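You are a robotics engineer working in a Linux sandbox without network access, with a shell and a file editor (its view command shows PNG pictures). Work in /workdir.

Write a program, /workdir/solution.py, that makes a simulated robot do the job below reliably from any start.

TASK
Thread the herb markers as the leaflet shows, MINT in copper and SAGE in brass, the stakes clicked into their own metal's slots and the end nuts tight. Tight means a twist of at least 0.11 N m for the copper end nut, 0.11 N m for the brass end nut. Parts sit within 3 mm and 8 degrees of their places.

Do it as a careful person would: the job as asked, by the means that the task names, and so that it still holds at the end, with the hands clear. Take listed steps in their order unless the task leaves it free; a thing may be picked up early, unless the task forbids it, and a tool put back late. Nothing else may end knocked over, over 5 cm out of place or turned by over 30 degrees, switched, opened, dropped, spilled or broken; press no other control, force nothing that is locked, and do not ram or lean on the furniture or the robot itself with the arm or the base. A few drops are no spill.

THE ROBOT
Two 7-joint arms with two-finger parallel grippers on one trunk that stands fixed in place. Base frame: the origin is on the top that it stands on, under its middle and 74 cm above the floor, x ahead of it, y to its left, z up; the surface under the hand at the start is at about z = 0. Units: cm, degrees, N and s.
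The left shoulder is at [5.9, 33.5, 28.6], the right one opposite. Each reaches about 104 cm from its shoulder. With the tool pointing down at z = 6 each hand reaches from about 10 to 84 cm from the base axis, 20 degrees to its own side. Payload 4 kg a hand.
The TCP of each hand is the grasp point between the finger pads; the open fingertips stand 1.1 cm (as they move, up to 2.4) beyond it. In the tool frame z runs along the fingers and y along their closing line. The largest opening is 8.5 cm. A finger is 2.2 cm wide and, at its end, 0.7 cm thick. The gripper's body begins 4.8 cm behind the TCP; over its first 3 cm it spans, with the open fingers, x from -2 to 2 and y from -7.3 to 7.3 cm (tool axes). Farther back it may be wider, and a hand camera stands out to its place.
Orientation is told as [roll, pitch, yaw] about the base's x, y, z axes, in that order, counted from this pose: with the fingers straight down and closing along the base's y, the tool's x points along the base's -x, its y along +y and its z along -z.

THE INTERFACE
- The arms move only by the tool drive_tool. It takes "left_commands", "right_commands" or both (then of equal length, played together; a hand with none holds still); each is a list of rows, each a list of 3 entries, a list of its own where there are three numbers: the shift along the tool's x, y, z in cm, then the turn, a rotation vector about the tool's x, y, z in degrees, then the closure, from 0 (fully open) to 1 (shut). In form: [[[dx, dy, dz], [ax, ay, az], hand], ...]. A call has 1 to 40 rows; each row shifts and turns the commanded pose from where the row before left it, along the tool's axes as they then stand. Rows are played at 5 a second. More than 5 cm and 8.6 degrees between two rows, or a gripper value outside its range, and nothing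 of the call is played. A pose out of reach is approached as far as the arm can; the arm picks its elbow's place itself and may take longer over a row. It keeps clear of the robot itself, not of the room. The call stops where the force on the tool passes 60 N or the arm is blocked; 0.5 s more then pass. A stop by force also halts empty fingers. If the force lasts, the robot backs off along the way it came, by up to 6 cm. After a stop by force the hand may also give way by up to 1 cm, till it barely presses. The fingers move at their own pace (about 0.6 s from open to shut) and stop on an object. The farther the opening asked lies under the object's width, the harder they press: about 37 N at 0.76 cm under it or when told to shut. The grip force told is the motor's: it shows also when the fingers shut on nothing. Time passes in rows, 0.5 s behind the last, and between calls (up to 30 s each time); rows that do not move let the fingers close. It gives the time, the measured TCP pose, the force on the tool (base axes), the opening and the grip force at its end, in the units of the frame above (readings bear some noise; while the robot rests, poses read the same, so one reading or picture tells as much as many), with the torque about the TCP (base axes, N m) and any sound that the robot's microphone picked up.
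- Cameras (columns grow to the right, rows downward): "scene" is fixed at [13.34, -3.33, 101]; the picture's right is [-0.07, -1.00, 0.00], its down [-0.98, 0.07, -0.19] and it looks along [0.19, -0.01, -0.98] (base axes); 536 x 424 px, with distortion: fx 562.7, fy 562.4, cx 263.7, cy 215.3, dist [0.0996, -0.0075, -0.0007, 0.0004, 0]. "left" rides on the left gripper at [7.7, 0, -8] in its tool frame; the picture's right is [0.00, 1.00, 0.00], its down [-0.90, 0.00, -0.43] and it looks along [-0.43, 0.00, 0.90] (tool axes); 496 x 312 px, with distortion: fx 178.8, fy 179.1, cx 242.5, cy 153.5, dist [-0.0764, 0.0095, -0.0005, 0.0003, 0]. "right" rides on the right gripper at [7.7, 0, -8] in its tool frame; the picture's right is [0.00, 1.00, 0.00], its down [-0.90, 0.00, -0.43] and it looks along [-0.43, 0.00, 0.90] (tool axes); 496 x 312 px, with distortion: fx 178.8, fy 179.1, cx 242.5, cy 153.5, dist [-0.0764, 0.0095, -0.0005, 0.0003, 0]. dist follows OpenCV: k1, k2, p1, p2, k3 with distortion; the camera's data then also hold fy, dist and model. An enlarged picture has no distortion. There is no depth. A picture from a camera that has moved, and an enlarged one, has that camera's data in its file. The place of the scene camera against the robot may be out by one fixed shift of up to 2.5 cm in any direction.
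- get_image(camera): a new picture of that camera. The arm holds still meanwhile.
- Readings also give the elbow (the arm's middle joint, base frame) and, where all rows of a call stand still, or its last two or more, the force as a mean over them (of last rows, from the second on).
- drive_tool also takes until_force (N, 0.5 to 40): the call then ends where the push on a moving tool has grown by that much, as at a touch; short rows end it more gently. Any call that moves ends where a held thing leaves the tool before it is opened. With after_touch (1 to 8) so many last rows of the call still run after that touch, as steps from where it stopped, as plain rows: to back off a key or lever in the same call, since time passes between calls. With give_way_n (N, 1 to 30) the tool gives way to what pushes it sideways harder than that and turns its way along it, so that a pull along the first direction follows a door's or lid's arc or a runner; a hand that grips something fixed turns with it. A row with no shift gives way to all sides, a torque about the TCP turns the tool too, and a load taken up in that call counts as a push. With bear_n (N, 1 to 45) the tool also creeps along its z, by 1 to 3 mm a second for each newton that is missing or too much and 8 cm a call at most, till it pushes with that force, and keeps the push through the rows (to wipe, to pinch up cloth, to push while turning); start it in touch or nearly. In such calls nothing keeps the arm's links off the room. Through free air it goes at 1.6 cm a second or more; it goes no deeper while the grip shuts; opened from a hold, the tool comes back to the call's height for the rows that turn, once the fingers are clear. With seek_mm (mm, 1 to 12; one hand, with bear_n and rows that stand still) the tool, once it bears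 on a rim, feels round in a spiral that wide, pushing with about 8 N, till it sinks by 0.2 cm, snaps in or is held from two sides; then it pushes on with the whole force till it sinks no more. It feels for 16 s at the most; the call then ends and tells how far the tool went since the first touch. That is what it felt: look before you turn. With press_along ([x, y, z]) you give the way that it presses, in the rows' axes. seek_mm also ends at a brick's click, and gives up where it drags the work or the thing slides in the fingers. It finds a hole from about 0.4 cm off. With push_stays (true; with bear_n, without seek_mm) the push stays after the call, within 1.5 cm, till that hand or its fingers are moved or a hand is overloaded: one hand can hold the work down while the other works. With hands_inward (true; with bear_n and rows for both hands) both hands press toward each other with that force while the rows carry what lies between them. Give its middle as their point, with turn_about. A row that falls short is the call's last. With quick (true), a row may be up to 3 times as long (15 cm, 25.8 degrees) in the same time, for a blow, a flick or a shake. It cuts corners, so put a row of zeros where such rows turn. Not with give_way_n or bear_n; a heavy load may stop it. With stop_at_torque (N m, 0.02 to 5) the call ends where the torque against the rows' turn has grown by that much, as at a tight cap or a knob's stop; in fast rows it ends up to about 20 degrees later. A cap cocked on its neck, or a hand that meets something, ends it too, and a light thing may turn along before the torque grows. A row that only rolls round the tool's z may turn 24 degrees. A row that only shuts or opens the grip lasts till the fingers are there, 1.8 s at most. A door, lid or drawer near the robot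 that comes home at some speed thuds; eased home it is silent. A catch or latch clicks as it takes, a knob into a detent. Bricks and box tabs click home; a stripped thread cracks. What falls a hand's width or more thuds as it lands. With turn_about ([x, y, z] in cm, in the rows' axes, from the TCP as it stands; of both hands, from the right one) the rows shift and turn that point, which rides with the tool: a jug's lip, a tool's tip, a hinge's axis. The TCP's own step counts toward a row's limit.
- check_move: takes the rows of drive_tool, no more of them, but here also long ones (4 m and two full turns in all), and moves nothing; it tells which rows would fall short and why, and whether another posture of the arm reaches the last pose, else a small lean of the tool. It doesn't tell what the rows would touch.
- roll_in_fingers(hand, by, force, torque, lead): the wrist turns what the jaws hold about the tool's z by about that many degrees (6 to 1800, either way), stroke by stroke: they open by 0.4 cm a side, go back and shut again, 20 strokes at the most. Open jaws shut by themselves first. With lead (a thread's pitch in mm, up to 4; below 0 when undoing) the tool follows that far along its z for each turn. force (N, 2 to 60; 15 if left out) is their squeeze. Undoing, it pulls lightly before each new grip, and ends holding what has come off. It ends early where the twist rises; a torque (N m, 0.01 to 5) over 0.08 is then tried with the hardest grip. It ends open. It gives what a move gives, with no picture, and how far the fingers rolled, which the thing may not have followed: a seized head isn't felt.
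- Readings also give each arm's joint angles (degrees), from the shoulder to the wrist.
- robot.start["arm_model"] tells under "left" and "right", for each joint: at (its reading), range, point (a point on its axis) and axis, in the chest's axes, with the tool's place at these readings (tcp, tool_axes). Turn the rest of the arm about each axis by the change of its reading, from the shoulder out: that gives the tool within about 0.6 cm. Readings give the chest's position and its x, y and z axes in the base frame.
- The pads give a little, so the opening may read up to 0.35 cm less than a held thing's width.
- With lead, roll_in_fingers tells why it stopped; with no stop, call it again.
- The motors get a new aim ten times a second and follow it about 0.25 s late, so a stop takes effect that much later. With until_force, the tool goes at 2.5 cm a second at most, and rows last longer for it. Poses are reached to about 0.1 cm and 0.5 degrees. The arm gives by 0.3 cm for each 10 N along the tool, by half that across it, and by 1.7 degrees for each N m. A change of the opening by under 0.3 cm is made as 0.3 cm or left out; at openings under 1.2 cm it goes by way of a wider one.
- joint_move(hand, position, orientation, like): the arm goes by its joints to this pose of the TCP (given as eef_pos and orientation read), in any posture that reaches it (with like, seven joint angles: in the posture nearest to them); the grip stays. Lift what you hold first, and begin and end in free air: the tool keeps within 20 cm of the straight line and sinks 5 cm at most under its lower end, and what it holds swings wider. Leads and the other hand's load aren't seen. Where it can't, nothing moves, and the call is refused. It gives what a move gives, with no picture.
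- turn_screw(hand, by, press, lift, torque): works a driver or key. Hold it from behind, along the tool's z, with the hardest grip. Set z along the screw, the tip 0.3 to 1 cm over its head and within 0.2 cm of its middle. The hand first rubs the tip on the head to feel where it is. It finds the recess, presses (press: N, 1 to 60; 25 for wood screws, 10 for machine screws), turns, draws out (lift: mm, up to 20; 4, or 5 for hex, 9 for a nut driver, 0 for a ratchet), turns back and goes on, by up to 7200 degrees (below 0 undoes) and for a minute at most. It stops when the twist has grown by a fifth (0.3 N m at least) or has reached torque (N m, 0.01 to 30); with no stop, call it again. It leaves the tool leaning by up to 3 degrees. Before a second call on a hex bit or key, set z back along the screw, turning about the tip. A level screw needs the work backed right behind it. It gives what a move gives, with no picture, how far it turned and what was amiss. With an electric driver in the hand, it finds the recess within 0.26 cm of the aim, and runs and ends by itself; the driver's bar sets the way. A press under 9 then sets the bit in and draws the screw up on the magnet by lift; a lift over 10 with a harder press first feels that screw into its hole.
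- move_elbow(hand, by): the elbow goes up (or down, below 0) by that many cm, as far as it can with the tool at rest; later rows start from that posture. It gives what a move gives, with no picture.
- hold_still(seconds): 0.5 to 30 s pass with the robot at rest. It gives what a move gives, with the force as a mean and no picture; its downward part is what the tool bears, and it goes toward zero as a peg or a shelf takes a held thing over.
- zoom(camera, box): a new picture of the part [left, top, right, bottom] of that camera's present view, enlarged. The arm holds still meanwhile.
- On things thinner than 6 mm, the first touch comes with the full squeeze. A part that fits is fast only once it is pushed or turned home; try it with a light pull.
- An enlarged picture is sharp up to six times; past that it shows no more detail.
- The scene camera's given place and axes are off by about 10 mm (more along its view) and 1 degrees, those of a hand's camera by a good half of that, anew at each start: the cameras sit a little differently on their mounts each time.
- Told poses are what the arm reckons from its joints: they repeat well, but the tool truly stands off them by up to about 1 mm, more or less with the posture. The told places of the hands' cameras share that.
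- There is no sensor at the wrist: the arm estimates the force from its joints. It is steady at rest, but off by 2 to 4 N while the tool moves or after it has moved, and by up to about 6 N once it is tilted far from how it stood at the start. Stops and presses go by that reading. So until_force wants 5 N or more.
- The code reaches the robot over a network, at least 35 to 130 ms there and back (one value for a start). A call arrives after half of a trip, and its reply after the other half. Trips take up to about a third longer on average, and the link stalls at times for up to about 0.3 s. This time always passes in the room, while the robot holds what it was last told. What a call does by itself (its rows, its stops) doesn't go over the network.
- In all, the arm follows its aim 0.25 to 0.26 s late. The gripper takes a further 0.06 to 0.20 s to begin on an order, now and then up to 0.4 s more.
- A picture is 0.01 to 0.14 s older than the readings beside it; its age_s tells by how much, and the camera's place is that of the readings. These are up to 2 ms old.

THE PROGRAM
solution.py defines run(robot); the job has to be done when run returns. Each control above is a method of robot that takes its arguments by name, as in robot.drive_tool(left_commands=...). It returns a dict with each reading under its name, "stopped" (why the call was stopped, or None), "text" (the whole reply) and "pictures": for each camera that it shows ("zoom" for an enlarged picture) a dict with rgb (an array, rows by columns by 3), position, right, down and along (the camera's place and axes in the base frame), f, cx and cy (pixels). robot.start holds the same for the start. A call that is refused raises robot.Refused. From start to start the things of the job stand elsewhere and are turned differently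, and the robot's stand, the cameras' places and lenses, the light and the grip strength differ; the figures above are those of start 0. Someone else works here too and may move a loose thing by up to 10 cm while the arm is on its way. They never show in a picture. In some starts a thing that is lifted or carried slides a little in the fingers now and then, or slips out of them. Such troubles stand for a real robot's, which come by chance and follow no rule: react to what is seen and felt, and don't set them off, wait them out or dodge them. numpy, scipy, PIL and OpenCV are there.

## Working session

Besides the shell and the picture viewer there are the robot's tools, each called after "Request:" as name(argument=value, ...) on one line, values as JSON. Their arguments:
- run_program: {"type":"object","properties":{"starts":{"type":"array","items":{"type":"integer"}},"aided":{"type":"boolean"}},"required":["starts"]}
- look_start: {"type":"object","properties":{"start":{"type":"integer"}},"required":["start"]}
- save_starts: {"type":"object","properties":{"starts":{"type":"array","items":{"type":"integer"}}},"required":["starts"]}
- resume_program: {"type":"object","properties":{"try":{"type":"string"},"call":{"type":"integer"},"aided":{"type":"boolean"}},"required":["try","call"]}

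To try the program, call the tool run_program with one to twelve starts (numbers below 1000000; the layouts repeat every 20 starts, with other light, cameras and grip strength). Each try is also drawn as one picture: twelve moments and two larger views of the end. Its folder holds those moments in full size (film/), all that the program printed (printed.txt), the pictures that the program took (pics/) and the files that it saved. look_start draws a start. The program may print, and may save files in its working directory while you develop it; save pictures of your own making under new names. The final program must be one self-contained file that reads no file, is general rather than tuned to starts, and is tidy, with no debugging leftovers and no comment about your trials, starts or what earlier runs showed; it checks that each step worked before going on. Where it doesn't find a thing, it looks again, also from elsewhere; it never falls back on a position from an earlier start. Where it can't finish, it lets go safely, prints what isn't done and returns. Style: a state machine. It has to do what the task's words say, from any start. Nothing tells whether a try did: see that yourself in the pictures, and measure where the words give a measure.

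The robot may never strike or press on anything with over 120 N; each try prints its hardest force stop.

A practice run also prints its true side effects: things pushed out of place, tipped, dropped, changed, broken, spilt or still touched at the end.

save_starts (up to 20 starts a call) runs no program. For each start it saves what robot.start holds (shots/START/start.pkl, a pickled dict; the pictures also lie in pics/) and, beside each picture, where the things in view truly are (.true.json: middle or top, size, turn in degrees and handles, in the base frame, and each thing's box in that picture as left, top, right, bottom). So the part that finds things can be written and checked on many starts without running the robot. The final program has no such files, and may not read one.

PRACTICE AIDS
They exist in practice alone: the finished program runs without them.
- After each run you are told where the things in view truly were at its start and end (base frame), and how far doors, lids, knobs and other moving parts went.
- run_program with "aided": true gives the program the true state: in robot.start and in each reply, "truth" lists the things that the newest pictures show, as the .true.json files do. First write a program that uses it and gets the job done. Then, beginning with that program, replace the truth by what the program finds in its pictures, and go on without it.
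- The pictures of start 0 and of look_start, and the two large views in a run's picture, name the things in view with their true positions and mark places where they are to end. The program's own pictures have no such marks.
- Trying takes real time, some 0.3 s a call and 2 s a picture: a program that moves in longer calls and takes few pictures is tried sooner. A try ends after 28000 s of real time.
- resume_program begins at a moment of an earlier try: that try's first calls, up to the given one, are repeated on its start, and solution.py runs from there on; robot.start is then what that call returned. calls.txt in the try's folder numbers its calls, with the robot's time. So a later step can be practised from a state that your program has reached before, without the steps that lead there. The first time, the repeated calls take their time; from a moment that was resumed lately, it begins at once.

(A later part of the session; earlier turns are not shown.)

Request:
run_program(starts=[19,18,12,5,10,3], aided=true)

```text
start 19: the program crashed; ended at 570 s after 277 calls; force stops 0; side effects: none; picture: runs/050_start19/film.png
truly, at the start (base frame, cm): threading jig middle [28.4, -12.0, 3.7], turned 6.0 degrees; round glass bead middle [26.8, -43.8, 1.4], turned 140.0 degrees; teal letter bead middle [37.2, 7.5, 0.9], turned -62.0 degrees; pink letter bead middle [22.9, 4.7, 1.7], turned -157.0 degrees; yellow letter bead middle [19.0, 1.1, 0.9], turned 65.0 degrees; red letter bead middle [25.5, 18.8, 1.7], turned -16.0 degrees; round glass bead middle [16.0, -31.8, 0.6], turned -115.0 degrees; blue letter bead middle [35.3, 1.4, 1.3], turned 48.0 degrees; green letter bead middle [27.7, 13.3, 1.7], turned -164.0 degrees; orange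 letter bead middle [38.2, 13.0, 0.9], turned 152.0 degrees; purple letter bead middle [26.5, 25.8, 0.9], turned 89.0 degrees; copper marker stake middle [28.0, -28.5, 2.8], turned -90.0 degrees; copper end nut middle [38.4, -45.9, 0.9], turned -107.0 degrees; brass marker stake middle [28.0, -34.0, 2.8], turned -90.0 degrees; brass end nut middle [17.0, -43.7, 1.7], turned -6.0 degrees; leaflet middle [52.3, -2.4, 13.3], turned -94.0 degrees
truly, at the end (base frame, cm): threading jig middle [28.4, -12.0, 3.7], turned 6.0 degrees; round glass bead middle [49.0, -24.1, 0.6], turned -120.0 degrees; teal letter bead middle [23.8, -12.5, 10.7], turned -58.0 degrees; pink letter bead middle [23.9, -12.6, 12.5], turned -179.0 degrees; yellow letter bead middle [23.9, -12.5, 14.3], turned 91.0 degrees; red letter bead middle [23.9, -12.5, 16.1], turned 9.0 degrees; round glass bead middle [23.9, -12.6, 9.2], turned -178.0 degrees; blue letter bead middle [35.3, 1.4, 1.3], turned 48.0 degrees; green letter bead middle [27.7, 13.3, 1.7], turned -164.0 degrees; orange letter bead middle [38.2, 13.0, 0.9], turned 152.0 degrees; purple letter bead middle [26.5, 25.8, 0.9], turned 89.0 degrees; copper marker stake middle [23.9, -12.5, 9.5], turned 6.0 degrees; copper end nut middle [38.4, -45.9, 0.9], turned -107.0 degrees; brass marker stake middle [28.0, -34.0, 2.8], turned -90.0 degrees; brass end nut middle [17.0, -43.7, 1.7], turned -6.0 degrees; grey letter bead middle [32.4, 5.7, 1.7], turned -80.0 degrees
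LAN copper {1: (25, 4), 2: (-7, 6), 3: (-7, 6)}
PICK_PART: the fingers did not close on it
Traceback (most recent call last):
  File "solution.py", line 2713, in run
    else: Job(robot).run()
          ~~~~~~~~~~~~~~^^
  File "solution.py", line 1942, in run
    state = getattr(self, state.name.lower())()
  File "solution.py", line 2738, in square
    def square(self): say('    TWIST',self.twist.kind.name,round(self.twist.angle,1)); return _sq(self)
                                                                                              ~~~^^^^^^
  File "solution.py", line 2658, in g
    D.state=name; D.job=self; snapshot(self,name.upper()); c=time.process_time()
                              ~~~~~~~~^^^^^^^^^^^^^^^^^^^
  File "solution.py", line 2639, in snapshot
    if D.n not in D.marks or state not in('RECOVER','WITHDRAW'): D.marks[D.n]=pickle.dumps(dict(state=state,readings={k:v for k,v in r.state.items() if k not in('pictures','text','truth','arm_model')},eyes={h:r.eyes[h].error for h in HANDS},met=r.met,aims=r.aims,closures=r.closures,loads=r.loads,jig=b.jig,boards=b.boards,stakes=b.stakes,
                                                                              ~~~~~~~~~~~~^^^^^^^^^^^^^^^^^^^^^^^^^^^^^^^^^^^^^^^^^^^^^^^^^^^^^^^^^^^^^^^^^^^^^^^^^^^^^^^^^^^^^^^^^^^^^^^^^^^^^^^^^^^^^^^^^^^^^^^^^^^^^^^^^^^^^^^^^^^^^^^^^^^^^^^^^^^^^^^^^^^^^^^^^^^^^^^^^^^^^^^^^^^^^^^^^^^^^^^^^^^^^^^^^^^^^^^^^^^^^^^^^^^^^^^^^^^^^^^^^^^^^^^^^
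_pickle.PicklingError: Can't pickle <class '<run_path>.Kind'>: import of module '<run_path>' failed

start 18: the program crashed; ended at 481 s after 234 calls; force stops 0; side effects: none; picture: runs/050_start18/film.png
truly, at the start (base frame, cm): threading jig middle [27.0, 5.0, 3.7], turned 168.0 degrees; round glass bead middle [21.3, -12.6, 0.9], turned 89.0 degrees; teal letter bead middle [32.3, 18.8, 1.7], turned 90.0 degrees; pink letter bead middle [31.7, 31.7, 1.7], turned -119.0 degrees; yellow letter bead middle [42.1, 25.8, 0.9], turned 19.0 degrees; red letter bead middle [24.4, 21.6, 1.7], turned 31.0 degrees; round glass bead middle [22.7, -27.4, 1.4], turned 91.0 degrees; blue letter bead middle [27.3, 38.8, 1.7], turned -57.0 degrees; green letter bead middle [40.6, 22.0, 1.7], turned 86.0 degrees; orange letter bead middle [24.6, 16.2, 0.9], turned 167.0 degrees; purple letter bead middle [40.8, 31.5, 1.7], turned 85.0 degrees; copper marker stake middle [33.8, -13.8, 2.8], turned -97.0 degrees; copper end nut middle [32.1, -27.7, 1.7], turned -143.0 degrees; brass marker stake middle [33.1, -19.3, 2.8], turned -97.0 degrees; brass end nut middle [38.3, -24.5, 1.7], turned 3.0 degrees; leaflet middle [57.8, 2.9, 13.3], turned -92.0 degrees
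truly, at the end (base frame, cm): threading jig middle [27.0, 5.0, 3.7], turned 168.0 degrees; round glass bead middle [54.8, -18.5, 0.9], turned -2.0 degrees; teal letter bead middle [32.3, 18.8, 1.7], turned 90.0 degrees; pink letter bead middle [31.7, 31.7, 1.7], turned -119.0 degrees; yellow letter bead middle [42.1, 25.8, 0.9], turned 19.0 degrees; red letter bead middle [24.4, 21.6, 1.7], turned 31.0 degrees; round glass bead middle [22.6, 5.9, 9.2], turned 101.0 degrees; blue letter bead middle [22.6, 6.0, 10.7], turned -146.0 degrees; green letter bead middle [22.7, 5.9, 12.5], turned 80.0 degrees; orange letter bead middle [22.6, 5.9, 14.3], turned 150.0 degrees; purple letter bead middle [40.8, 31.5, 1.7], turned 85.0 degrees; copper marker stake middle [33.8, -13.8, 2.8], turned -97.0 degrees; copper end nut middle [32.1, -27.7, 1.7], turned -143.0 degrees; brass marker stake middle [22.6, 5.9, 9.5], turned -12.0 degrees; brass end nut middle [38.3, -24.5, 1.7], turned 3.0 degrees; teal t-shirt middle [38.0, -43.7, 3.2], its own corners (two of the hem, then the upper outer ends) [[38.5, -51.6, 0.1], [37.6, -44.4, 0.1], [47.8, -38.7, 0.1], [30.3, -49.2, 0.1]], the middle of its top edge [40.2, -35.3, 0.5], 20% lying open
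PLAN brass {1: (45, 2), 3: (-20, 5), 4: (9, 6)}
Traceback (most recent call last):
  File "solution.py", line 2713, in run
    else: Job(robot).run()
          ~~~~~~~~~~~~~~^^
  File "solution.py", line 1942, in run
    state = getattr(self, state.name.lower())()
  File "solution.py", line 2738, in square
    def square(self): say('    TWIST',self.twist.kind.name,round(self.twist.angle,1)); return _sq(self)
                                                                                              ~~~^^^^^^
  File "solution.py", line 2658, in g
    D.state=name; D.job=self; snapshot(self,name.upper()); c=time.process_time()
                              ~~~~~~~~^^^^^^^^^^^^^^^^^^^
  File "solution.py", line 2639, in snapshot
    if D.n not in D.marks or state not in('RECOVER','WITHDRAW'): D.marks[D.n]=pickle.dumps(dict(state=state,readings={k:v for k,v in r.state.items() if k not in('pictures','text','truth','arm_model')},eyes={h:r.eyes[h].error for h in HANDS},met=r.met,aims=r.aims,closures=r.closures,loads=r.loads,jig=b.jig,boards=b.boards,stakes=b.stakes,
                                                                              ~~~~~~~~~~~~^^^^^^^^^^^^^^^^^^^^^^^^^^^^^^^^^^^^^^^^^^^^^^^^^^^^^^^^^^^^^^^^^^^^^^^^^^^^^^^^^^^^^^^^^^^^^^^^^^^^^^^^^^^^^^^^^^^^^^^^^^^^^^^^^^^^^^^^^^^^^^^^^^^^^^^^^^^^^^^^^^^^^^^^^^^^^^^^^^^^^^^^^^^^^^^^^^^^^^^^^^^^^^^^^^^^^^^^^^^^^^^^^^^^^^^^^^^^^^^^^^^^^^^^^
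_pickle.PicklingError: Can't pickle <class '<run_path>.Kind'>: import of module '<run_path>' failed

start 12: the program crashed; ended at 551 s after 237 calls; force stops 0; side effects: none; picture: runs/050_start12/film.png
truly, at the start (base frame, cm): threading jig middle [31.1, 8.4, 3.7], turned 1.0 degrees; round glass bead middle [37.2, -31.2, 0.6], turned 62.0 degrees; teal letter bead middle [36.7, 31.7, 1.7], turned -177.0 degrees; pink letter bead middle [26.6, 15.8, 0.9], turned -178.0 degrees; yellow letter bead middle [42.2, 20.2, 0.9], turned -156.0 degrees; red letter bead middle [22.0, 30.6, 1.4], turned -59.0 degrees; round glass bead middle [23.1, -25.7, 1.4], turned -91.0 degrees; blue letter bead middle [31.6, 35.7, 1.7], turned -165.0 degrees; green letter bead middle [24.0, 24.7, 1.7], turned 126.0 degrees; orange letter bead middle [41.9, 29.8, 1.3], turned -54.0 degrees; purple letter bead middle [21.8, 17.5, 0.9], turned -10.0 degrees; copper marker stake middle [33.0, -13.5, 2.8], turned -90.0 degrees; copper end nut middle [30.0, -31.3, 0.9], turned 55.0 degrees; brass marker stake middle [33.0, -19.0, 2.8], turned -90.0 degrees; brass end nut middle [43.2, -23.9, 1.7], turned 166.0 degrees; leaflet middle [55.3, 14.1, 13.3], turned -90.0 degrees
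truly, at the end (base frame, cm): threading jig middle [31.2, 8.4, 3.7], turned 1.0 degrees; round glass bead middle [37.2, -31.2, 0.6], turned 62.0 degrees; teal letter bead middle [36.7, 31.7, 1.7], turned -177.0 degrees; pink letter bead middle [26.6, 15.8, 0.9], turned -178.0 degrees; yellow letter bead middle [42.2, 20.2, 0.9], turned -156.0 degrees; red letter bead middle [22.0, 30.6, 1.4], turned -59.0 degrees; round glass bead middle [35.7, 8.4, 9.2], turned 97.0 degrees; blue letter bead middle [35.6, 8.4, 10.7], turned -178.0 degrees; green letter bead middle [35.6, 8.4, 12.5], turned 128.0 degrees; orange letter bead middle [35.6, 8.4, 14.3], turned -74.0 degrees; purple letter bead middle [21.8, 17.5, 0.9], turned -10.0 degrees; copper marker stake middle [33.0, -13.5, 2.8], turned -90.0 degrees; copper end nut middle [30.0, -31.3, 0.9], turned 55.0 degrees; brass marker stake middle [35.7, 8.4, 9.5], turned 1.0 degrees; brass end nut middle [43.2, -23.9, 1.7], turned 166.0 degrees; grey letter bead middle [37.4, 20.7, 1.7], turned -80.0 degrees
PLAN brass {2: (35, 3), 3: (12, 6)}
Traceback (most recent call last):
  File "solution.py", line 2713, in run
    else: Job(robot).run()
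          ~~~~~~~~~~~~~~^^
  File "solution.py", line 1942, in run
    state = getattr(self, state.name.lower())()
  File "solution.py", line 2738, in square
    def square(self): say('    TWIST',self.twist.kind.name,round(self.twist.angle,1)); return _sq(self)
                                                                                              ~~~^^^^^^
  File "solution.py", line 2658, in g
    D.state=name; D.job=self; snapshot(self,name.upper()); c=time.process_time()
                              ~~~~~~~~^^^^^^^^^^^^^^^^^^^
  File "solution.py", line 2639, in snapshot
    if D.n not in D.marks or state not in('RECOVER','WITHDRAW'): D.marks[D.n]=pickle.dumps(dict(state=state,readings={k:v for k,v in r.state.items() if k not in('pictures','text','truth','arm_model')},eyes={h:r.eyes[h].error for h in HANDS},met=r.met,aims=r.aims,closures=r.closures,loads=r.loads,jig=b.jig,boards=b.boards,stakes=b.stakes,
                                                                              ~~~~~~~~~~~~^^^^^^^^^^^^^^^^^^^^^^^^^^^^^^^^^^^^^^^^^^^^^^^^^^^^^^^^^^^^^^^^^^^^^^^^^^^^^^^^^^^^^^^^^^^^^^^^^^^^^^^^^^^^^^^^^^^^^^^^^^^^^^^^^^^^^^^^^^^^^^^^^^^^^^^^^^^^^^^^^^^^^^^^^^^^^^^^^^^^^^^^^^^^^^^^^^^^^^^^^^^^^^^^^^^^^^^^^^^^^^^^^^^^^^^^^^^^^^^^^^^^^^^^^
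_pickle.PicklingError: Can't pickle <class '<run_path>.Kind'>: import of module '<run_path>' failed

start 5: the program crashed; ended at 694 s after 338 calls; force stops 0; side effects: none; picture: runs/050_start5/film.png
truly, at the start (base frame, cm): threading jig middle [25.1, -1.9, 3.7], turned -52.0 degrees; round glass bead middle [18.4, -27.7, 1.4], turned -69.0 degrees; teal letter bead middle [28.6, 32.6, 1.7], turned 36.0 degrees; pink letter bead middle [23.7, 34.0, 1.7], turned 62.0 degrees; yellow letter bead middle [24.4, 14.7, 1.7], turned -157.0 degrees; red letter bead middle [38.1, 16.5, 0.9], turned -71.0 degrees; round glass bead middle [15.6, -15.9, 0.9], turned 90.0 degrees; blue letter bead middle [17.5, 11.2, 0.9], turned -144.0 degrees; green letter bead middle [16.4, 19.5, 0.9], turned -62.0 degrees; orange letter bead middle [20.9, 23.7, 1.7], turned 125.0 degrees; purple letter bead middle [19.4, 14.9, 1.7], turned -108.0 degrees; copper marker stake middle [28.0, -18.5, 2.8], turned -90.0 degrees; copper end nut middle [29.1, -36.6, 0.8], turned -177.0 degrees; brass marker stake middle [28.0, -24.0, 2.8], turned -90.0 degrees; brass end nut middle [22.0, -33.4, 1.7], turned 75.0 degrees; leaflet middle [51.9, 1.6, 13.3], turned -91.0 degrees
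truly, at the end (base frame, cm): 
LAN copper {1: (25, 4), 2: (-7, 6), 3: (-7, 6)}
PICK_PART: the fingers did not close on it
Traceback (most recent call last):
  File "solution.py", line 2713, in run
    else: Job(robot).run()
          ~~~~~~~~~~~~~~^^
  File "solution.py", line 1942, in run
    state = getattr(self, state.name.lower())()
  File "solution.py", line 2738, in square
    def square(self): say('    TWIST',self.twist.kind.name,round(self.twist.angle,1)); return _sq(self)
                                                                                              ~~~^^^^^^
  File "solution.py", line 2658, in g
    D.state=name; D.job=self; snapshot(self,name.upper()); c=time.process_time()
                              ~~~~~~~~^^^^^^^^^^^^^^^^^^^
  File "solution.py", line 2639, in snapshot
    if D.n not in D.marks or state not in('RECOVER','WITHDRAW'): D.marks[D.n]=pickle.dumps(dict(state=state,readings={k:v for k,v in r.state.items() if k not in('pictures','text','truth','arm_model')},eyes={h:r.eyes[h].error for h in HANDS},met=r.met,aims=r.aims,closures=r.closures,loads=r.loads,jig=b.jig,boards=b.boards,stakes=b.stakes,
                                                                              ~~~~~~~~~~~~^^^^^^^^^^^^^^^^^^^^^^^^^^^^^^^^^^^^^^^^^^^^^^^^^^^^^^^^^^^^^^^^^^^^^^^^^^^^^^^^^^^^^^^^^^^^^^^^^^^^^^^^^^^^^^^^^^^^^^^^^^^^^^^^^^^^^^^^^^^^^^^^^^^^^^^^^^^^^^^^^^^^^^^^^^^^^^^^^^^^^^^^^^^^^^^^^^^^^^^^^^^^^^^^^^^^^^^^^^^^^^^^^^^^^^^^^^^^^^^^^^^^^^^^^
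_pickle.PicklingError: Can't pickle <class '<run_path>.Kind'>: import of module '<run_path>' failed

start 10: the program ran to its end; ended at 910 s after 347 calls; force stops 0; side effects: none; picture: runs/050_start10/film.png
truly, at the start (base frame, cm): threading jig middle [29.6, -1.0, 3.7], turned -173.0 degrees; round glass bead middle [33.2, -40.9, 1.4], turned -5.0 degrees; teal letter bead middle [40.2, 23.4, 1.7], turned -27.0 degrees; pink letter bead middle [42.1, 15.4, 1.3], turned -51.0 degrees; yellow letter bead middle [28.2, 27.8, 1.7], turned 160.0 degrees; red letter bead middle [26.2, 9.9, 1.7], turned 128.0 degrees; round glass bead middle [34.1, -19.3, 0.6], turned -139.0 degrees; blue letter bead middle [24.6, 22.3, 1.7], turned 169.0 degrees; green letter bead middle [24.1, 27.0, 1.7], turned 86.0 degrees; orange letter bead middle [20.9, 17.4, 0.9], turned 88.0 degrees; purple letter bead middle [21.5, 13.4, 0.9], turned -2.0 degrees; copper marker stake middle [31.7, -25.4, 2.8], turned -85.0 degrees; copper end nut middle [45.3, -24.2, 0.9], turned 16.0 degrees; brass marker stake middle [32.1, -30.9, 2.8], turned -85.0 degrees; brass end nut middle [26.7, -22.6, 1.7], turned 83.0 degrees; leaflet middle [54.8, 5.5, 13.3], turned -92.0 degrees
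truly, at the end (base frame, cm): threading jig middle [29.6, -1.0, 3.7], turned -173.0 degrees; round glass bead middle [53.8, -16.4, 0.6], turned -34.0 degrees; teal letter bead middle [40.2, 23.4, 1.7], turned -27.0 degrees; pink letter bead middle [42.1, 15.4, 1.3], turned -51.0 degrees; yellow letter bead middle [28.2, 27.8, 1.7], turned 160.0 degrees; red letter bead middle [26.2, 9.9, 1.7], turned 128.0 degrees; round glass bead middle [25.1, -1.5, 9.2], turned -134.0 degrees; blue letter bead middle [25.0, -1.5, 10.7], turned 141.0 degrees; green letter bead middle [24.1, 27.0, 1.7], turned 86.0 degrees; orange letter bead middle [20.9, 17.4, 0.9], turned 88.0 degrees; purple letter bead middle [21.5, 13.4, 0.9], turned -2.0 degrees; copper marker stake middle [31.7, -25.4, 2.8], turned -85.0 degrees; copper end nut middle [45.3, -24.2, 0.9], turned 16.0 degrees; brass marker stake middle [25.1, -1.5, 9.5], turned 6.0 degrees; brass end nut middle [26.7, -22.6, 1.7], turned 83.0 degrees; purple cloth middle [46.7, 43.4, 1.6], its own corners [[43.3, 54.6, 0.1], [37.9, 41.1, 1.3], [44.1, 27.6, 2.2], [57.8, 45.7, 0.1]], 37% lying open
PLAN brass {1: (45, 2), 3: (-20, 5), 4: (9, 6)}
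CHECK: not to be seen: E bead on the brass stake
Nothing is to be found for: E bead on the brass stake
Not done: E bead on the brass stake
Not done: G bead on the brass stake
Not done: A bead on the brass stake
Not done: S bead on the brass stake
Not done: brass end nut on the brass stake

start 3: the program crashed; ended at 586 s after 273 calls; force stops 0; side effects: none; picture: runs/050_start3/film.png
truly, at the start (base frame, cm): threading jig middle [30.3, 0.3, 3.7], turned 54.0 degrees; round glass bead middle [42.3, -36.2, 0.6], turned 81.0 degrees; teal letter bead middle [39.4, 25.6, 1.7], turned -124.0 degrees; pink letter bead middle [20.9, 28.4, 0.9], turned -100.0 degrees; yellow letter bead middle [33.9, 30.0, 1.7], turned -174.0 degrees; red letter bead middle [25.4, 19.5, 1.7], turned -17.0 degrees; round glass bead middle [26.0, -36.4, 0.6], turned -95.0 degrees; blue letter bead middle [26.5, 15.2, 1.7], turned 168.0 degrees; green letter bead middle [35.1, 36.7, 0.9], turned 177.0 degrees; orange letter bead middle [25.3, 36.1, 0.9], turned 155.0 degrees; purple letter bead middle [32.5, 21.2, 1.7], turned -51.0 degrees; copper marker stake middle [33.0, -18.5, 2.8], turned -90.0 degrees; copper end nut middle [24.0, -29.9, 1.7], turned -153.0 degrees; brass marker stake middle [33.0, -24.0, 2.8], turned -90.0 degrees; brass end nut middle [24.3, -13.6, 0.9], turned -146.0 degrees; white letter bead middle [37.4, 20.9, 1.7], turned -87.0 degrees
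truly, at the end (base frame, cm): threading jig middle [30.3, 0.3, 3.7], turned 54.0 degrees; round glass bead middle [42.3, -36.2, 0.6], turned 81.0 degrees; teal letter bead middle [27.5, -3.3, 10.7], turned -166.0 degrees; pink letter bead middle [27.6, -3.4, 12.5], turned -20.0 degrees; yellow letter bead middle [27.7, -3.3, 14.3], turned 146.0 degrees; red letter bead middle [25.4, 19.5, 1.7], turned -17.0 degrees; round glass bead middle [27.6, -3.2, 9.2], turned -19.0 degrees; blue letter bead middle [26.5, 15.2, 1.7], turned 168.0 degrees; green letter bead middle [35.1, 36.7, 0.9], turned 177.0 degrees; orange letter bead middle [25.3, 36.1, 0.9], turned 155.0 degrees; purple letter bead middle [32.5, 21.2, 1.7], turned -51.0 degrees; copper marker stake middle [27.6, -3.3, 9.5], turned 54.0 degrees; copper end nut middle [24.0, -29.9, 1.7], turned -153.0 degrees; brass marker stake middle [33.0, -24.0, 2.8], turned -90.0 degrees; brass end nut middle [24.3, -13.6, 0.9], turned -146.0 degrees; teal t-shirt middle [38.0, -48.7, 3.2], its own corners (two of the hem, then the upper outer ends) [[38.5, -56.6, 0.1], [37.6, -49.4, 0.1], [47.8, -43.7, 0.1], [30.3, -54.2, 0.1]], the middle of its top edge [40.2, -40.3, 0.5], 20% lying open
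LAN copper {1: (-40, 3), 4: (-8, 6), 2: (15, 5)}
PICK_PART: the N bead is not where it was
Traceback (most recent call last):
  File "solution.py", line 2713, in run
    else: Job(robot).run()
          ~~~~~~~~~~~~~~^^
  File "solution.py", line 1942, in run
    state = getattr(self, state.name.lower())()
  File "solution.py", line 2738, in square
    def square(self): say('    TWIST',self.twist.kind.name,round(self.twist.angle,1)); return _sq(self)
                                                                                              ~~~^^^^^^
  File "solution.py", line 2658, in g
    D.state=name; D.job=self; snapshot(self,name.upper()); c=time.process_time()
                              ~~~~~~~~^^^^^^^^^^^^^^^^^^^
  File "solution.py", line 2639, in snapshot
    if D.n not in D.marks or state not in('RECOVER','WITHDRAW'): D.marks[D.n]=pickle.dumps(dict(state=state,readings={k:v for k,v in r.state.items() if k not in('pictures','text','truth','arm_model')},eyes={h:r.eyes[h].error for h in HANDS},met=r.met,aims=r.aims,closures=r.closures,loads=r.loads,jig=b.jig,boards=b.boards,stakes=b.stakes,
                                                                              ~~~~~~~~~~~~^^^^^^^^^^^^^^^^^^^^^^^^^^^^^^^^^^^^^^^^^^^^^^^^^^^^^^^^^^^^^^^^^^^^^^^^^^^^^^^^^^^^^^^^^^^^^^^^^^^^^^^^^^^^^^^^^^^^^^^^^^^^^^^^^^^^^^^^^^^^^^^^^^^^^^^^^^^^^^^^^^^^^^^^^^^^^^^^^^^^^^^^^^^^^^^^^^^^^^^^^^^^^^^^^^^^^^^^^^^^^^^^^^^^^^^^^^^^^^^^^^^^^^^^^
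_pickle.PicklingError: Can't pickle <class '<run_path>.Kind'>: import of module '<run_path>' failed
```

```bash
cd /workdir; ls dev; wc -l dev/*.py; cat build.sh; cat dev/x_log.py; cat dev/x_twist.py
```

```text
a_geom.py
b_arm.py
c_room.py
d_view.py
e_fit.py
f_rig.py
g_shapes.py
h_calib.py
i_survey.py
j_parts.py
k_bench.py
l_plan.py
m_job.py
x0.py
x1.py
x2.py
x3.py
x4.py
x5.py
x6.py
x_dev.py
x_dp.py
x_drop.py
x_ds.py
x_fault.py
x_log.py
x_one.py
x_res.py
x_resume.py
x_twist.py
    86 dev/a_geom.py
    63 dev/b_arm.py
   108 dev/c_room.py
   101 dev/d_view.py
   194 dev/e_fit.py
   320 dev/f_rig.py
    69 dev/g_shapes.py
    53 dev/h_calib.py
   105 dev/i_survey.py
   344 dev/j_parts.py
   216 dev/k_bench.py
   231 dev/l_plan.py
   709 dev/m_job.py
    34 dev/x0.py
    41 dev/x1.py
    48 dev/x2.py
    52 dev/x3.py
    40 dev/x4.py
     6 dev/x5.py
    16 dev/x6.py
    40 dev/x_dev.py
     1 dev/x_dp.py
    19 dev/x_drop.py
     2 dev/x_ds.py
    22 dev/x_fault.py
   117 dev/x_log.py
     2 dev/x_one.py
     1 dev/x_res.py
     2 dev/x_resume.py
    40 dev/x_twist.py
  3082 total
#!/bin/bash
cd /workdir; cat dev/[a-w]_*.py $(for x in "$@"; do echo dev/$x.py; done) > solution.py; python3 -m py_compile solution.py && wc solution.py


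# ======== dev harness
import pickle, time, traceback, zlib, base64
np.set_printoptions(precision=2,suppress=True,linewidth=200)
class D:
    n=0; log=[]; truth={}; state=''; job=None; out=None; marks={}; fixed={}; last=[]
def say(*a):
    print(*a,file=D.out); D.out.flush()
def delta(F,F2): d=inverse(F)@F2; return np.r_[d[:3,3],np.degrees(Rotation.from_matrix(d[:3,:3]).as_rotvec())]
def near_truth(p):
    ts=[t for t in D.last if 'centre' in t and 'board' not in t['name'] and 'stake' not in t['name']]
    if not ts: return ''
    t=min(ts,key=lambda t:np.linalg.norm(np.array(t['centre'])-p)); return f"[truth {t['name']} err {p-np.array(t['centre'])} yaw {t.get('yaw')}]"
def flush():
    for l in D.log: pickle.dump(l,D.stream)
    D.log.clear(); D.stream.flush()
_call=Rig.call
def call(self,name,**k):
    D.n+=1; c0=time.process_time()
    try: r=_call(self,name,**k)
    except Setback as e: say(f'  #{D.n} {name} REFUSED {e} {k}'); D.n-=1; raise
    h=k.get('hand') or k.get('camera') or ('left' if 'left_commands' in k else 'right')
    if name in('zoom','get_image'):
        D.last=r.get('truth') or []
        pic=dict(r['pictures']['zoom' if name=='zoom' else h]); pic['rgb']=np.asarray(pic['rgb'],np.uint8)
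        flush(); D.log.append(dict(tag=f'{D.n}_{D.state}',n=D.n,hand=h,pic=pic,tool=self.tool(h),gap=self.gap(h),joints=self.joints(h),eye=self.eyes[h].error,mount=self.eyes[h].mount,truth=r.get('truth')))
        say(f'  #{D.n} {name} {h}')
    else:
        extra=[l for l in r['text'].split('\n') if l and not l.startswith(('left_','right_','chest','time_s','left joints','right joints','truth'))]
        o={a:(np.round(b,2).tolist() if not isinstance(b,str) else b) for a,b in k.items() if a not in('left_commands','right_commands','hand','position','orientation','like')}
        T=self.tool(h); say(f"  #{D.n} t={r['time_s']:.0f} {name} {h} {o or ''} -> {T[:3,3]} z{T[:3,2]} yaw {heading(-T[:3,0]):.0f} gap {self.gap(h)} F{self.force(h)}",' | '.join(extra)[:300])
    return r
Rig.call=call
def snapshot(j,state):
    r,b=j.rig,j.bench
    if b.jig is None or j.uncalibrated: return
    D.fixed.update(model=r.state['arm_model'],cloth=b.cloths[0].outside.astype(np.float16),leaflet=b.leaflet[0].frame,mounts={h:r.eyes[h].mount for h in HANDS})
    sp=[dict(place=s.place,tint=s.tint,faintness=s.faintness,kind=s.kind and s.kind.name,frame=s.frame,looks=list(s.looks),grasps=list(s.grasps)) for s in b.spots+([j.spot] if j.spot else [])]
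    if D.n not in D.marks or state not in('RECOVER','WITHDRAW'): D.marks[D.n]=pickle.dumps(dict(state=state,readings={k:v for k,v in r.state.items() if k not in('pictures','text','truth','arm_model')},eyes={h:r.eyes[h].error for h in HANDS},met=r.met,aims=r.aims,closures=r.closures,loads=r.loads,jig=b.jig,boards=b.boards,stakes=b.stakes,
        stacks={m:[k.name for k in ks] for m,ks in b.stacks.items()},spots=sp,spot=(b.spots.index(j.spot) if j.spot in b.spots else -1) if j.spot else None,steps=len(j.steps),
        hold=j.hold and vars(j.hold),job={k:v for k,v in vars(j).items() if isinstance(v,(int,float,str,np.ndarray,dict,type(None))) and k not in('hold','spot')},failed=j.failed.name))
def restore(j,m,fixed):
    r,b=j.rig,j.bench; K={k.name:k for k in KINDS}
    for h in HANDS: r.eyes[h].error=m['eyes'][h]; r.eyes[h].mount=fixed['mounts'][h]
    r.met=m.get('met',r.met); r.aims,r.closures,r.loads,b.jig,b.boards,b.stakes=[m[k] for k in('aims','closures','loads','jig','boards','stakes')]
    b.stacks={a:[K[n] for n in ks] for a,ks in m['stacks'].items()}
    b.leaflet=[Block(fixed['leaflet'],(10,21,15.3),.5)]; b.back_wall=[Block.between((carry(fixed['leaflet'],(-10,0,-15.3))[0]+18,-150,0),(150,150,150))]; H=Heaps.__new__(Heaps); H.corner=HIGH+12; H.outside=fixed['cloth'].astype(float); b.cloths=[H]
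    sp=[]
    for d in m['spots']:
        s=Spot(d['place'],d['tint']); s.kind=K.get(d['kind']); s.faintness=d.get('faintness',0); s.frame,s.looks,s.grasps=d['frame'],d['looks'],d['grasps']; sp.append(s)
    b.spots=sp[:-1] if m['spot'] is not None else sp; j.spot=None if m['spot'] is None else sp[m['spot']]
    j.steps=j.steps[len(j.steps)-m['steps']:]; j.uncalibrated=[]; vars(j).update(m['job']); j.failed=State[m['failed']]
    if m['hold']: j.hold=Hold.__new__(Hold); vars(j.hold).update(m['hold'])
    b.publish()
def wrap_state(name):
    f=getattr(Job,name)
    def g(self):
        D.state=name; D.job=self; snapshot(self,name.upper()); c=time.process_time()
        say(f"== {name.upper()} after #{D.n} t={self.rig.state['time_s']:.0f} :",self.describe(self.step) if self.steps else '')
        try: return f(self)
        except Setback as e: say('  SETBACK',e); raise
        finally:
            if time.process_time()-c>3: say(f'  cpu {time.process_time()-c:.1f}')
    setattr(Job,name,g)
for s_ in State:
    if s_ is not State.END: wrap_state(s_.name.lower())
def spy(name,tell,owner=None):
    f=getattr(owner,name) if owner else globals()[name]
    def g(*a,**k):
        r=f(*a,**k)
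        try: say('   ',name+':',tell(r,*a,**k))
        except Exception as e: say('   ',name,'spy failed',repr(e))
        return r
    setattr(owner,name,g) if owner else globals().__setitem__(name,g)
_fit=fit
def fit(*a,**k):
    r=_fit(*a,**k); D.share=r[1]; return r
_best_fit=best_fit
def best_fit(*a,**k):
    r=_best_fit(*a,**k); D.share=r[1]; return r
def drawn(shape,F):
    if D.log and F is not None: D.log[-1].setdefault('drawn',[]).append((next(n for n in('JIG','STAKE','GLASS','NUT','CUBE') if globals()[n] is shape),F))
    return ''
def tf(F): return f'{F[:3,3]} z{F[:3,2]} head {heading(F[:3,0]):.1f}'
spy('settle_eye',lambda r,views,jig:'None' if r is None else f'{tf(r)} eye {delta(np.eye(4),views[0].eye.error)}')
spy('recognise',lambda r,v,p,t,fl:f'{p} floors {fl} -> '+('None '+near_truth(p) if r is None else f'{r[0].name} {tf(r[1])} level {r[2]} {near_truth(r[1][:3,3])}'+drawn(r[0].shape,r[1])))
spy('follow',lambda r,k,F,v,*a:f'share {D.share:.2f} '+('None' if r is None else f'moved {r[:3,3]-F[:3,3]} {wrap(heading(r[:3,0])-heading(F[:3,0])):.1f} {near_truth(r[:3,3])}'+drawn(k.shape,r)))
spy('in_fingers',lambda r,k,F,v,*a:'None' if r is None else f'agree {agreement(k.shape,r,v):.2f} held {(inverse(v.tool)@r)[:3,3]} z{(inverse(v.tool)@r)[:3,2]} change {v.tool[:3,:3].T@(r-F)[:3,3]} {turn_between(r,F):.1f} {near_truth(r[:3,3])}'+drawn(k.shape,r))
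for n_ in('offered_stake','hanging_stake'): spy(n_,lambda r,F,v,*a:f'share {D.share:.2f} '+('None' if r is None else f'change {delta(F,r)} foot moved {carry(r,-BLADE*Z)-carry(F,-BLADE*Z)}'+drawn(STAKE,r)))
spy('locate_stake',lambda r,m,g,v:'None' if r is None else f'{tf(r)} moved {r[:3,3]-g[:3,3]}'+drawn(STAKE,r))
spy('on_axis',lambda r,k,F,v,*a:f'share {D.share:.2f} '+('None' if r is None else f'letter {k and k.letter and round(letter_match(k.letter,r,v),2)} off {delta(F,r)} {near_truth(r[:3,3])}'+drawn(k.shape if k else STAKE,r)))
spy('plan_grasp',lambda r,rig,h,s:f'{h} '+('None' if r is None else f'cost {r.cost:.1f} tool z{r.tool[:3,2]} y{r.tool[:3,1]} opening {r.opening:.1f} held {r.held[:3,3]} z{r.held[:3,2]}'))
spy('track_jig',lambda r,b,v:f'moved {r} share {D.share:.2f} {tf(b.jig)}'+drawn(JIG,b.jig),Bench)
spy('take_in',lambda r,b,v,m,h:f'stakes { {k:f[:3,3] for k,f in b.stakes.items()} } spots '+' '.join(f"({s.place[0]:.0f},{s.place[1]:.0f} {(s.kind or min(KINDS,key=lambda k:k.unlike(s.tint))).name[:2]}{'!' if s.kind else ''})" for s in b.spots),Bench)
spy('find_fixtures',lambda r,b,*a:f'jig {tf(b.jig)} boards {[tf(f) for f in b.boards.values()]} leaflet {b.leaflet[0].frame[:3,3]}',Bench)
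_go=Rig.go; _feel=Job.feel_to
def foot(j,tag):
    if D.state in('insert','thread') and j.hold:
        F=inverse(j.bench.seat(j.step.metal))@j.held_pose(); k=j.step.kind
        say('    foot',tag,carry(F,(-k.half*np.sign(F[2,2]) if k else -BLADE)*Z),'off aim',(j.rig.tool(j.hand)-j.rig.aims[j.hand])[:3,3],round(turn_between(j.rig.tool(j.hand),j.rig.aims[j.hand]),2))
def go(self,*a,**k): _go(self,*a,**k); foot(D.job,'go')
def feel(self,*a,**k): r=_feel(self,*a,**k); foot(self,'feel'); return r
Rig.go=go; Job.feel_to=feel
RESUME=None
def run(robot):
    D.out=open('trace.txt','w'); D.stream=open('stream.pkl','wb')
    try:
        if RESUME:
            n,m,fixed=pickle.loads(zlib.decompress(base64.b64decode(RESUME))); m=pickle.loads(m); D.n=n+2
            pics={h:robot.get_image(camera=h) for h in HANDS}
            robot.start={'arm_model':fixed['model'],**robot.start,**pics['right'],'pictures':{h:pics[h]['pictures'][h] for h in HANDS}}
            job=Job(robot); restore(job,m,fixed); job.run(State[m['state']])
        else: Job(robot).run()
    except Exception: traceback.print_exc(file=D.out); raise
    finally:
        flush(); say('peak MB',__import__('resource').getrusage(0).ru_maxrss//1000,'cpu',round(time.process_time())); D.out.close(); pickle.dump(dict(log=D.log,marks=D.marks,fixed=D.fixed,truth={}),open('log.pkl','wb'))
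# dev only: one stake, planted twists and parts put against the leaflet's side
import random
class TW: plan=None; done=set(); rng=None
PLANS=[('brass',{1:(45,2),3:(-20,5),4:(9,6)}),('copper',{1:(25,4),2:(-7,6),3:(-7,6)}),('brass',{2:(35,3),3:(12,6)}),('copper',{1:(-40,3),4:(-8,6),2:(15,5)})]
_ns=Job.next_step
def next_step(self):
    if TW.plan is None:
        TW.rng=random.Random(int(abs(self.bench.jig[0,3])*1000)); metal,TW.plan=PLANS[int(os.getcwd()[-1])%4 if os.getcwd()[-1].isdigit() else TW.rng.randrange(4)]
        self.steps=[s for s in self.steps if s.metal==metal]; say('PLAN',metal,TW.plan); print('PLAN',metal,TW.plan)
    return _ns(self)
import os
Job.next_step=next_step
_hs=Job.head_start
Job.head_start=lambda self,layer:_hs(self,layer)+(TW.plan.get(layer,(0,0))[0] if D.state=='thread' else 0)
_spin=spin_on_rod
def spin_on_rod(letter,frame,view):
    j=D.job; layer=WORDS[j.step.metal][::-1].index(letter)+1; stage=len(j.bench.stacks[j.step.metal])+bool(j.turned)
    r=_spin(letter,frame,view); blind=stage<TW.plan.get(layer,(0,0))[1]
    say('    spin',letter,None if r is None else round(r,1),'BLIND' if blind else '')
    return 0.0 if blind else r
_sq=Job.square
def square(self): say('    TWIST',self.twist.kind.name,round(self.twist.angle,1)); return _sq(self)
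Job.square=square
_pp=Job.pick_part
def pick_part(self):
    r=_pp(self); k=self.step.kind; rig,h=self.rig,self.hand
    if k.letter or h!='right' or k.name in TW.done: return r
    TW.done.add(k.name)
    L=self.bench.leaflet[0].frame; F=pose(turn(Z,heading(L[:3,1])-90),carry(L,(-10,0,-15.3))); n=-F[:3,1]
    R=max((downward(y,l) for y in range(0,360,2) for l in (35,-35)),key=lambda R:-R[:,2]@n+R[:,0]@n)
    for x in (TW.rng.uniform(7,12.5),6,4,2):
        wall=carry(F,(x,-21,0)); tool=lambda far,z:pose(R,wall+n*far+Z*z-R[:,2]*2.4)
        if rig.reaches(h,[tool(7,6),tool(1.8,1)]) and rig.hand_room(h,[tool(7,6),tool(6.5,1)],3.2,('leaflet',),NO_LOAD).min()>.2: break
    else: say('  NO PLANT'); return r
    say('  PLANT',k.name,'at',wall); D.state='plant'
    self.carry_to(tool(7,6),rig.posture(h,[tool(7,6),tool(1.8,1)])[0]); rig.go(h,tool(2.6,3)); self.feel_to(h,tool(1.9,1.05),.3)
    rig.grip(h,2.8); self.end_hold(); rig.go(h,tool(4,5)); rig.go(h,tool(6.5,4)); rig.grip(h,.6); rig.go(h,tool(6.5,.95)); self.feel_to(h,tool(2.0,.95),.3); rig.go(h,tool(4,1.2)); rig.go(h,tool(7,7))
    self.last_seen=wall+n
    return State.SEARCH
Job.pick_part=pick_part
```

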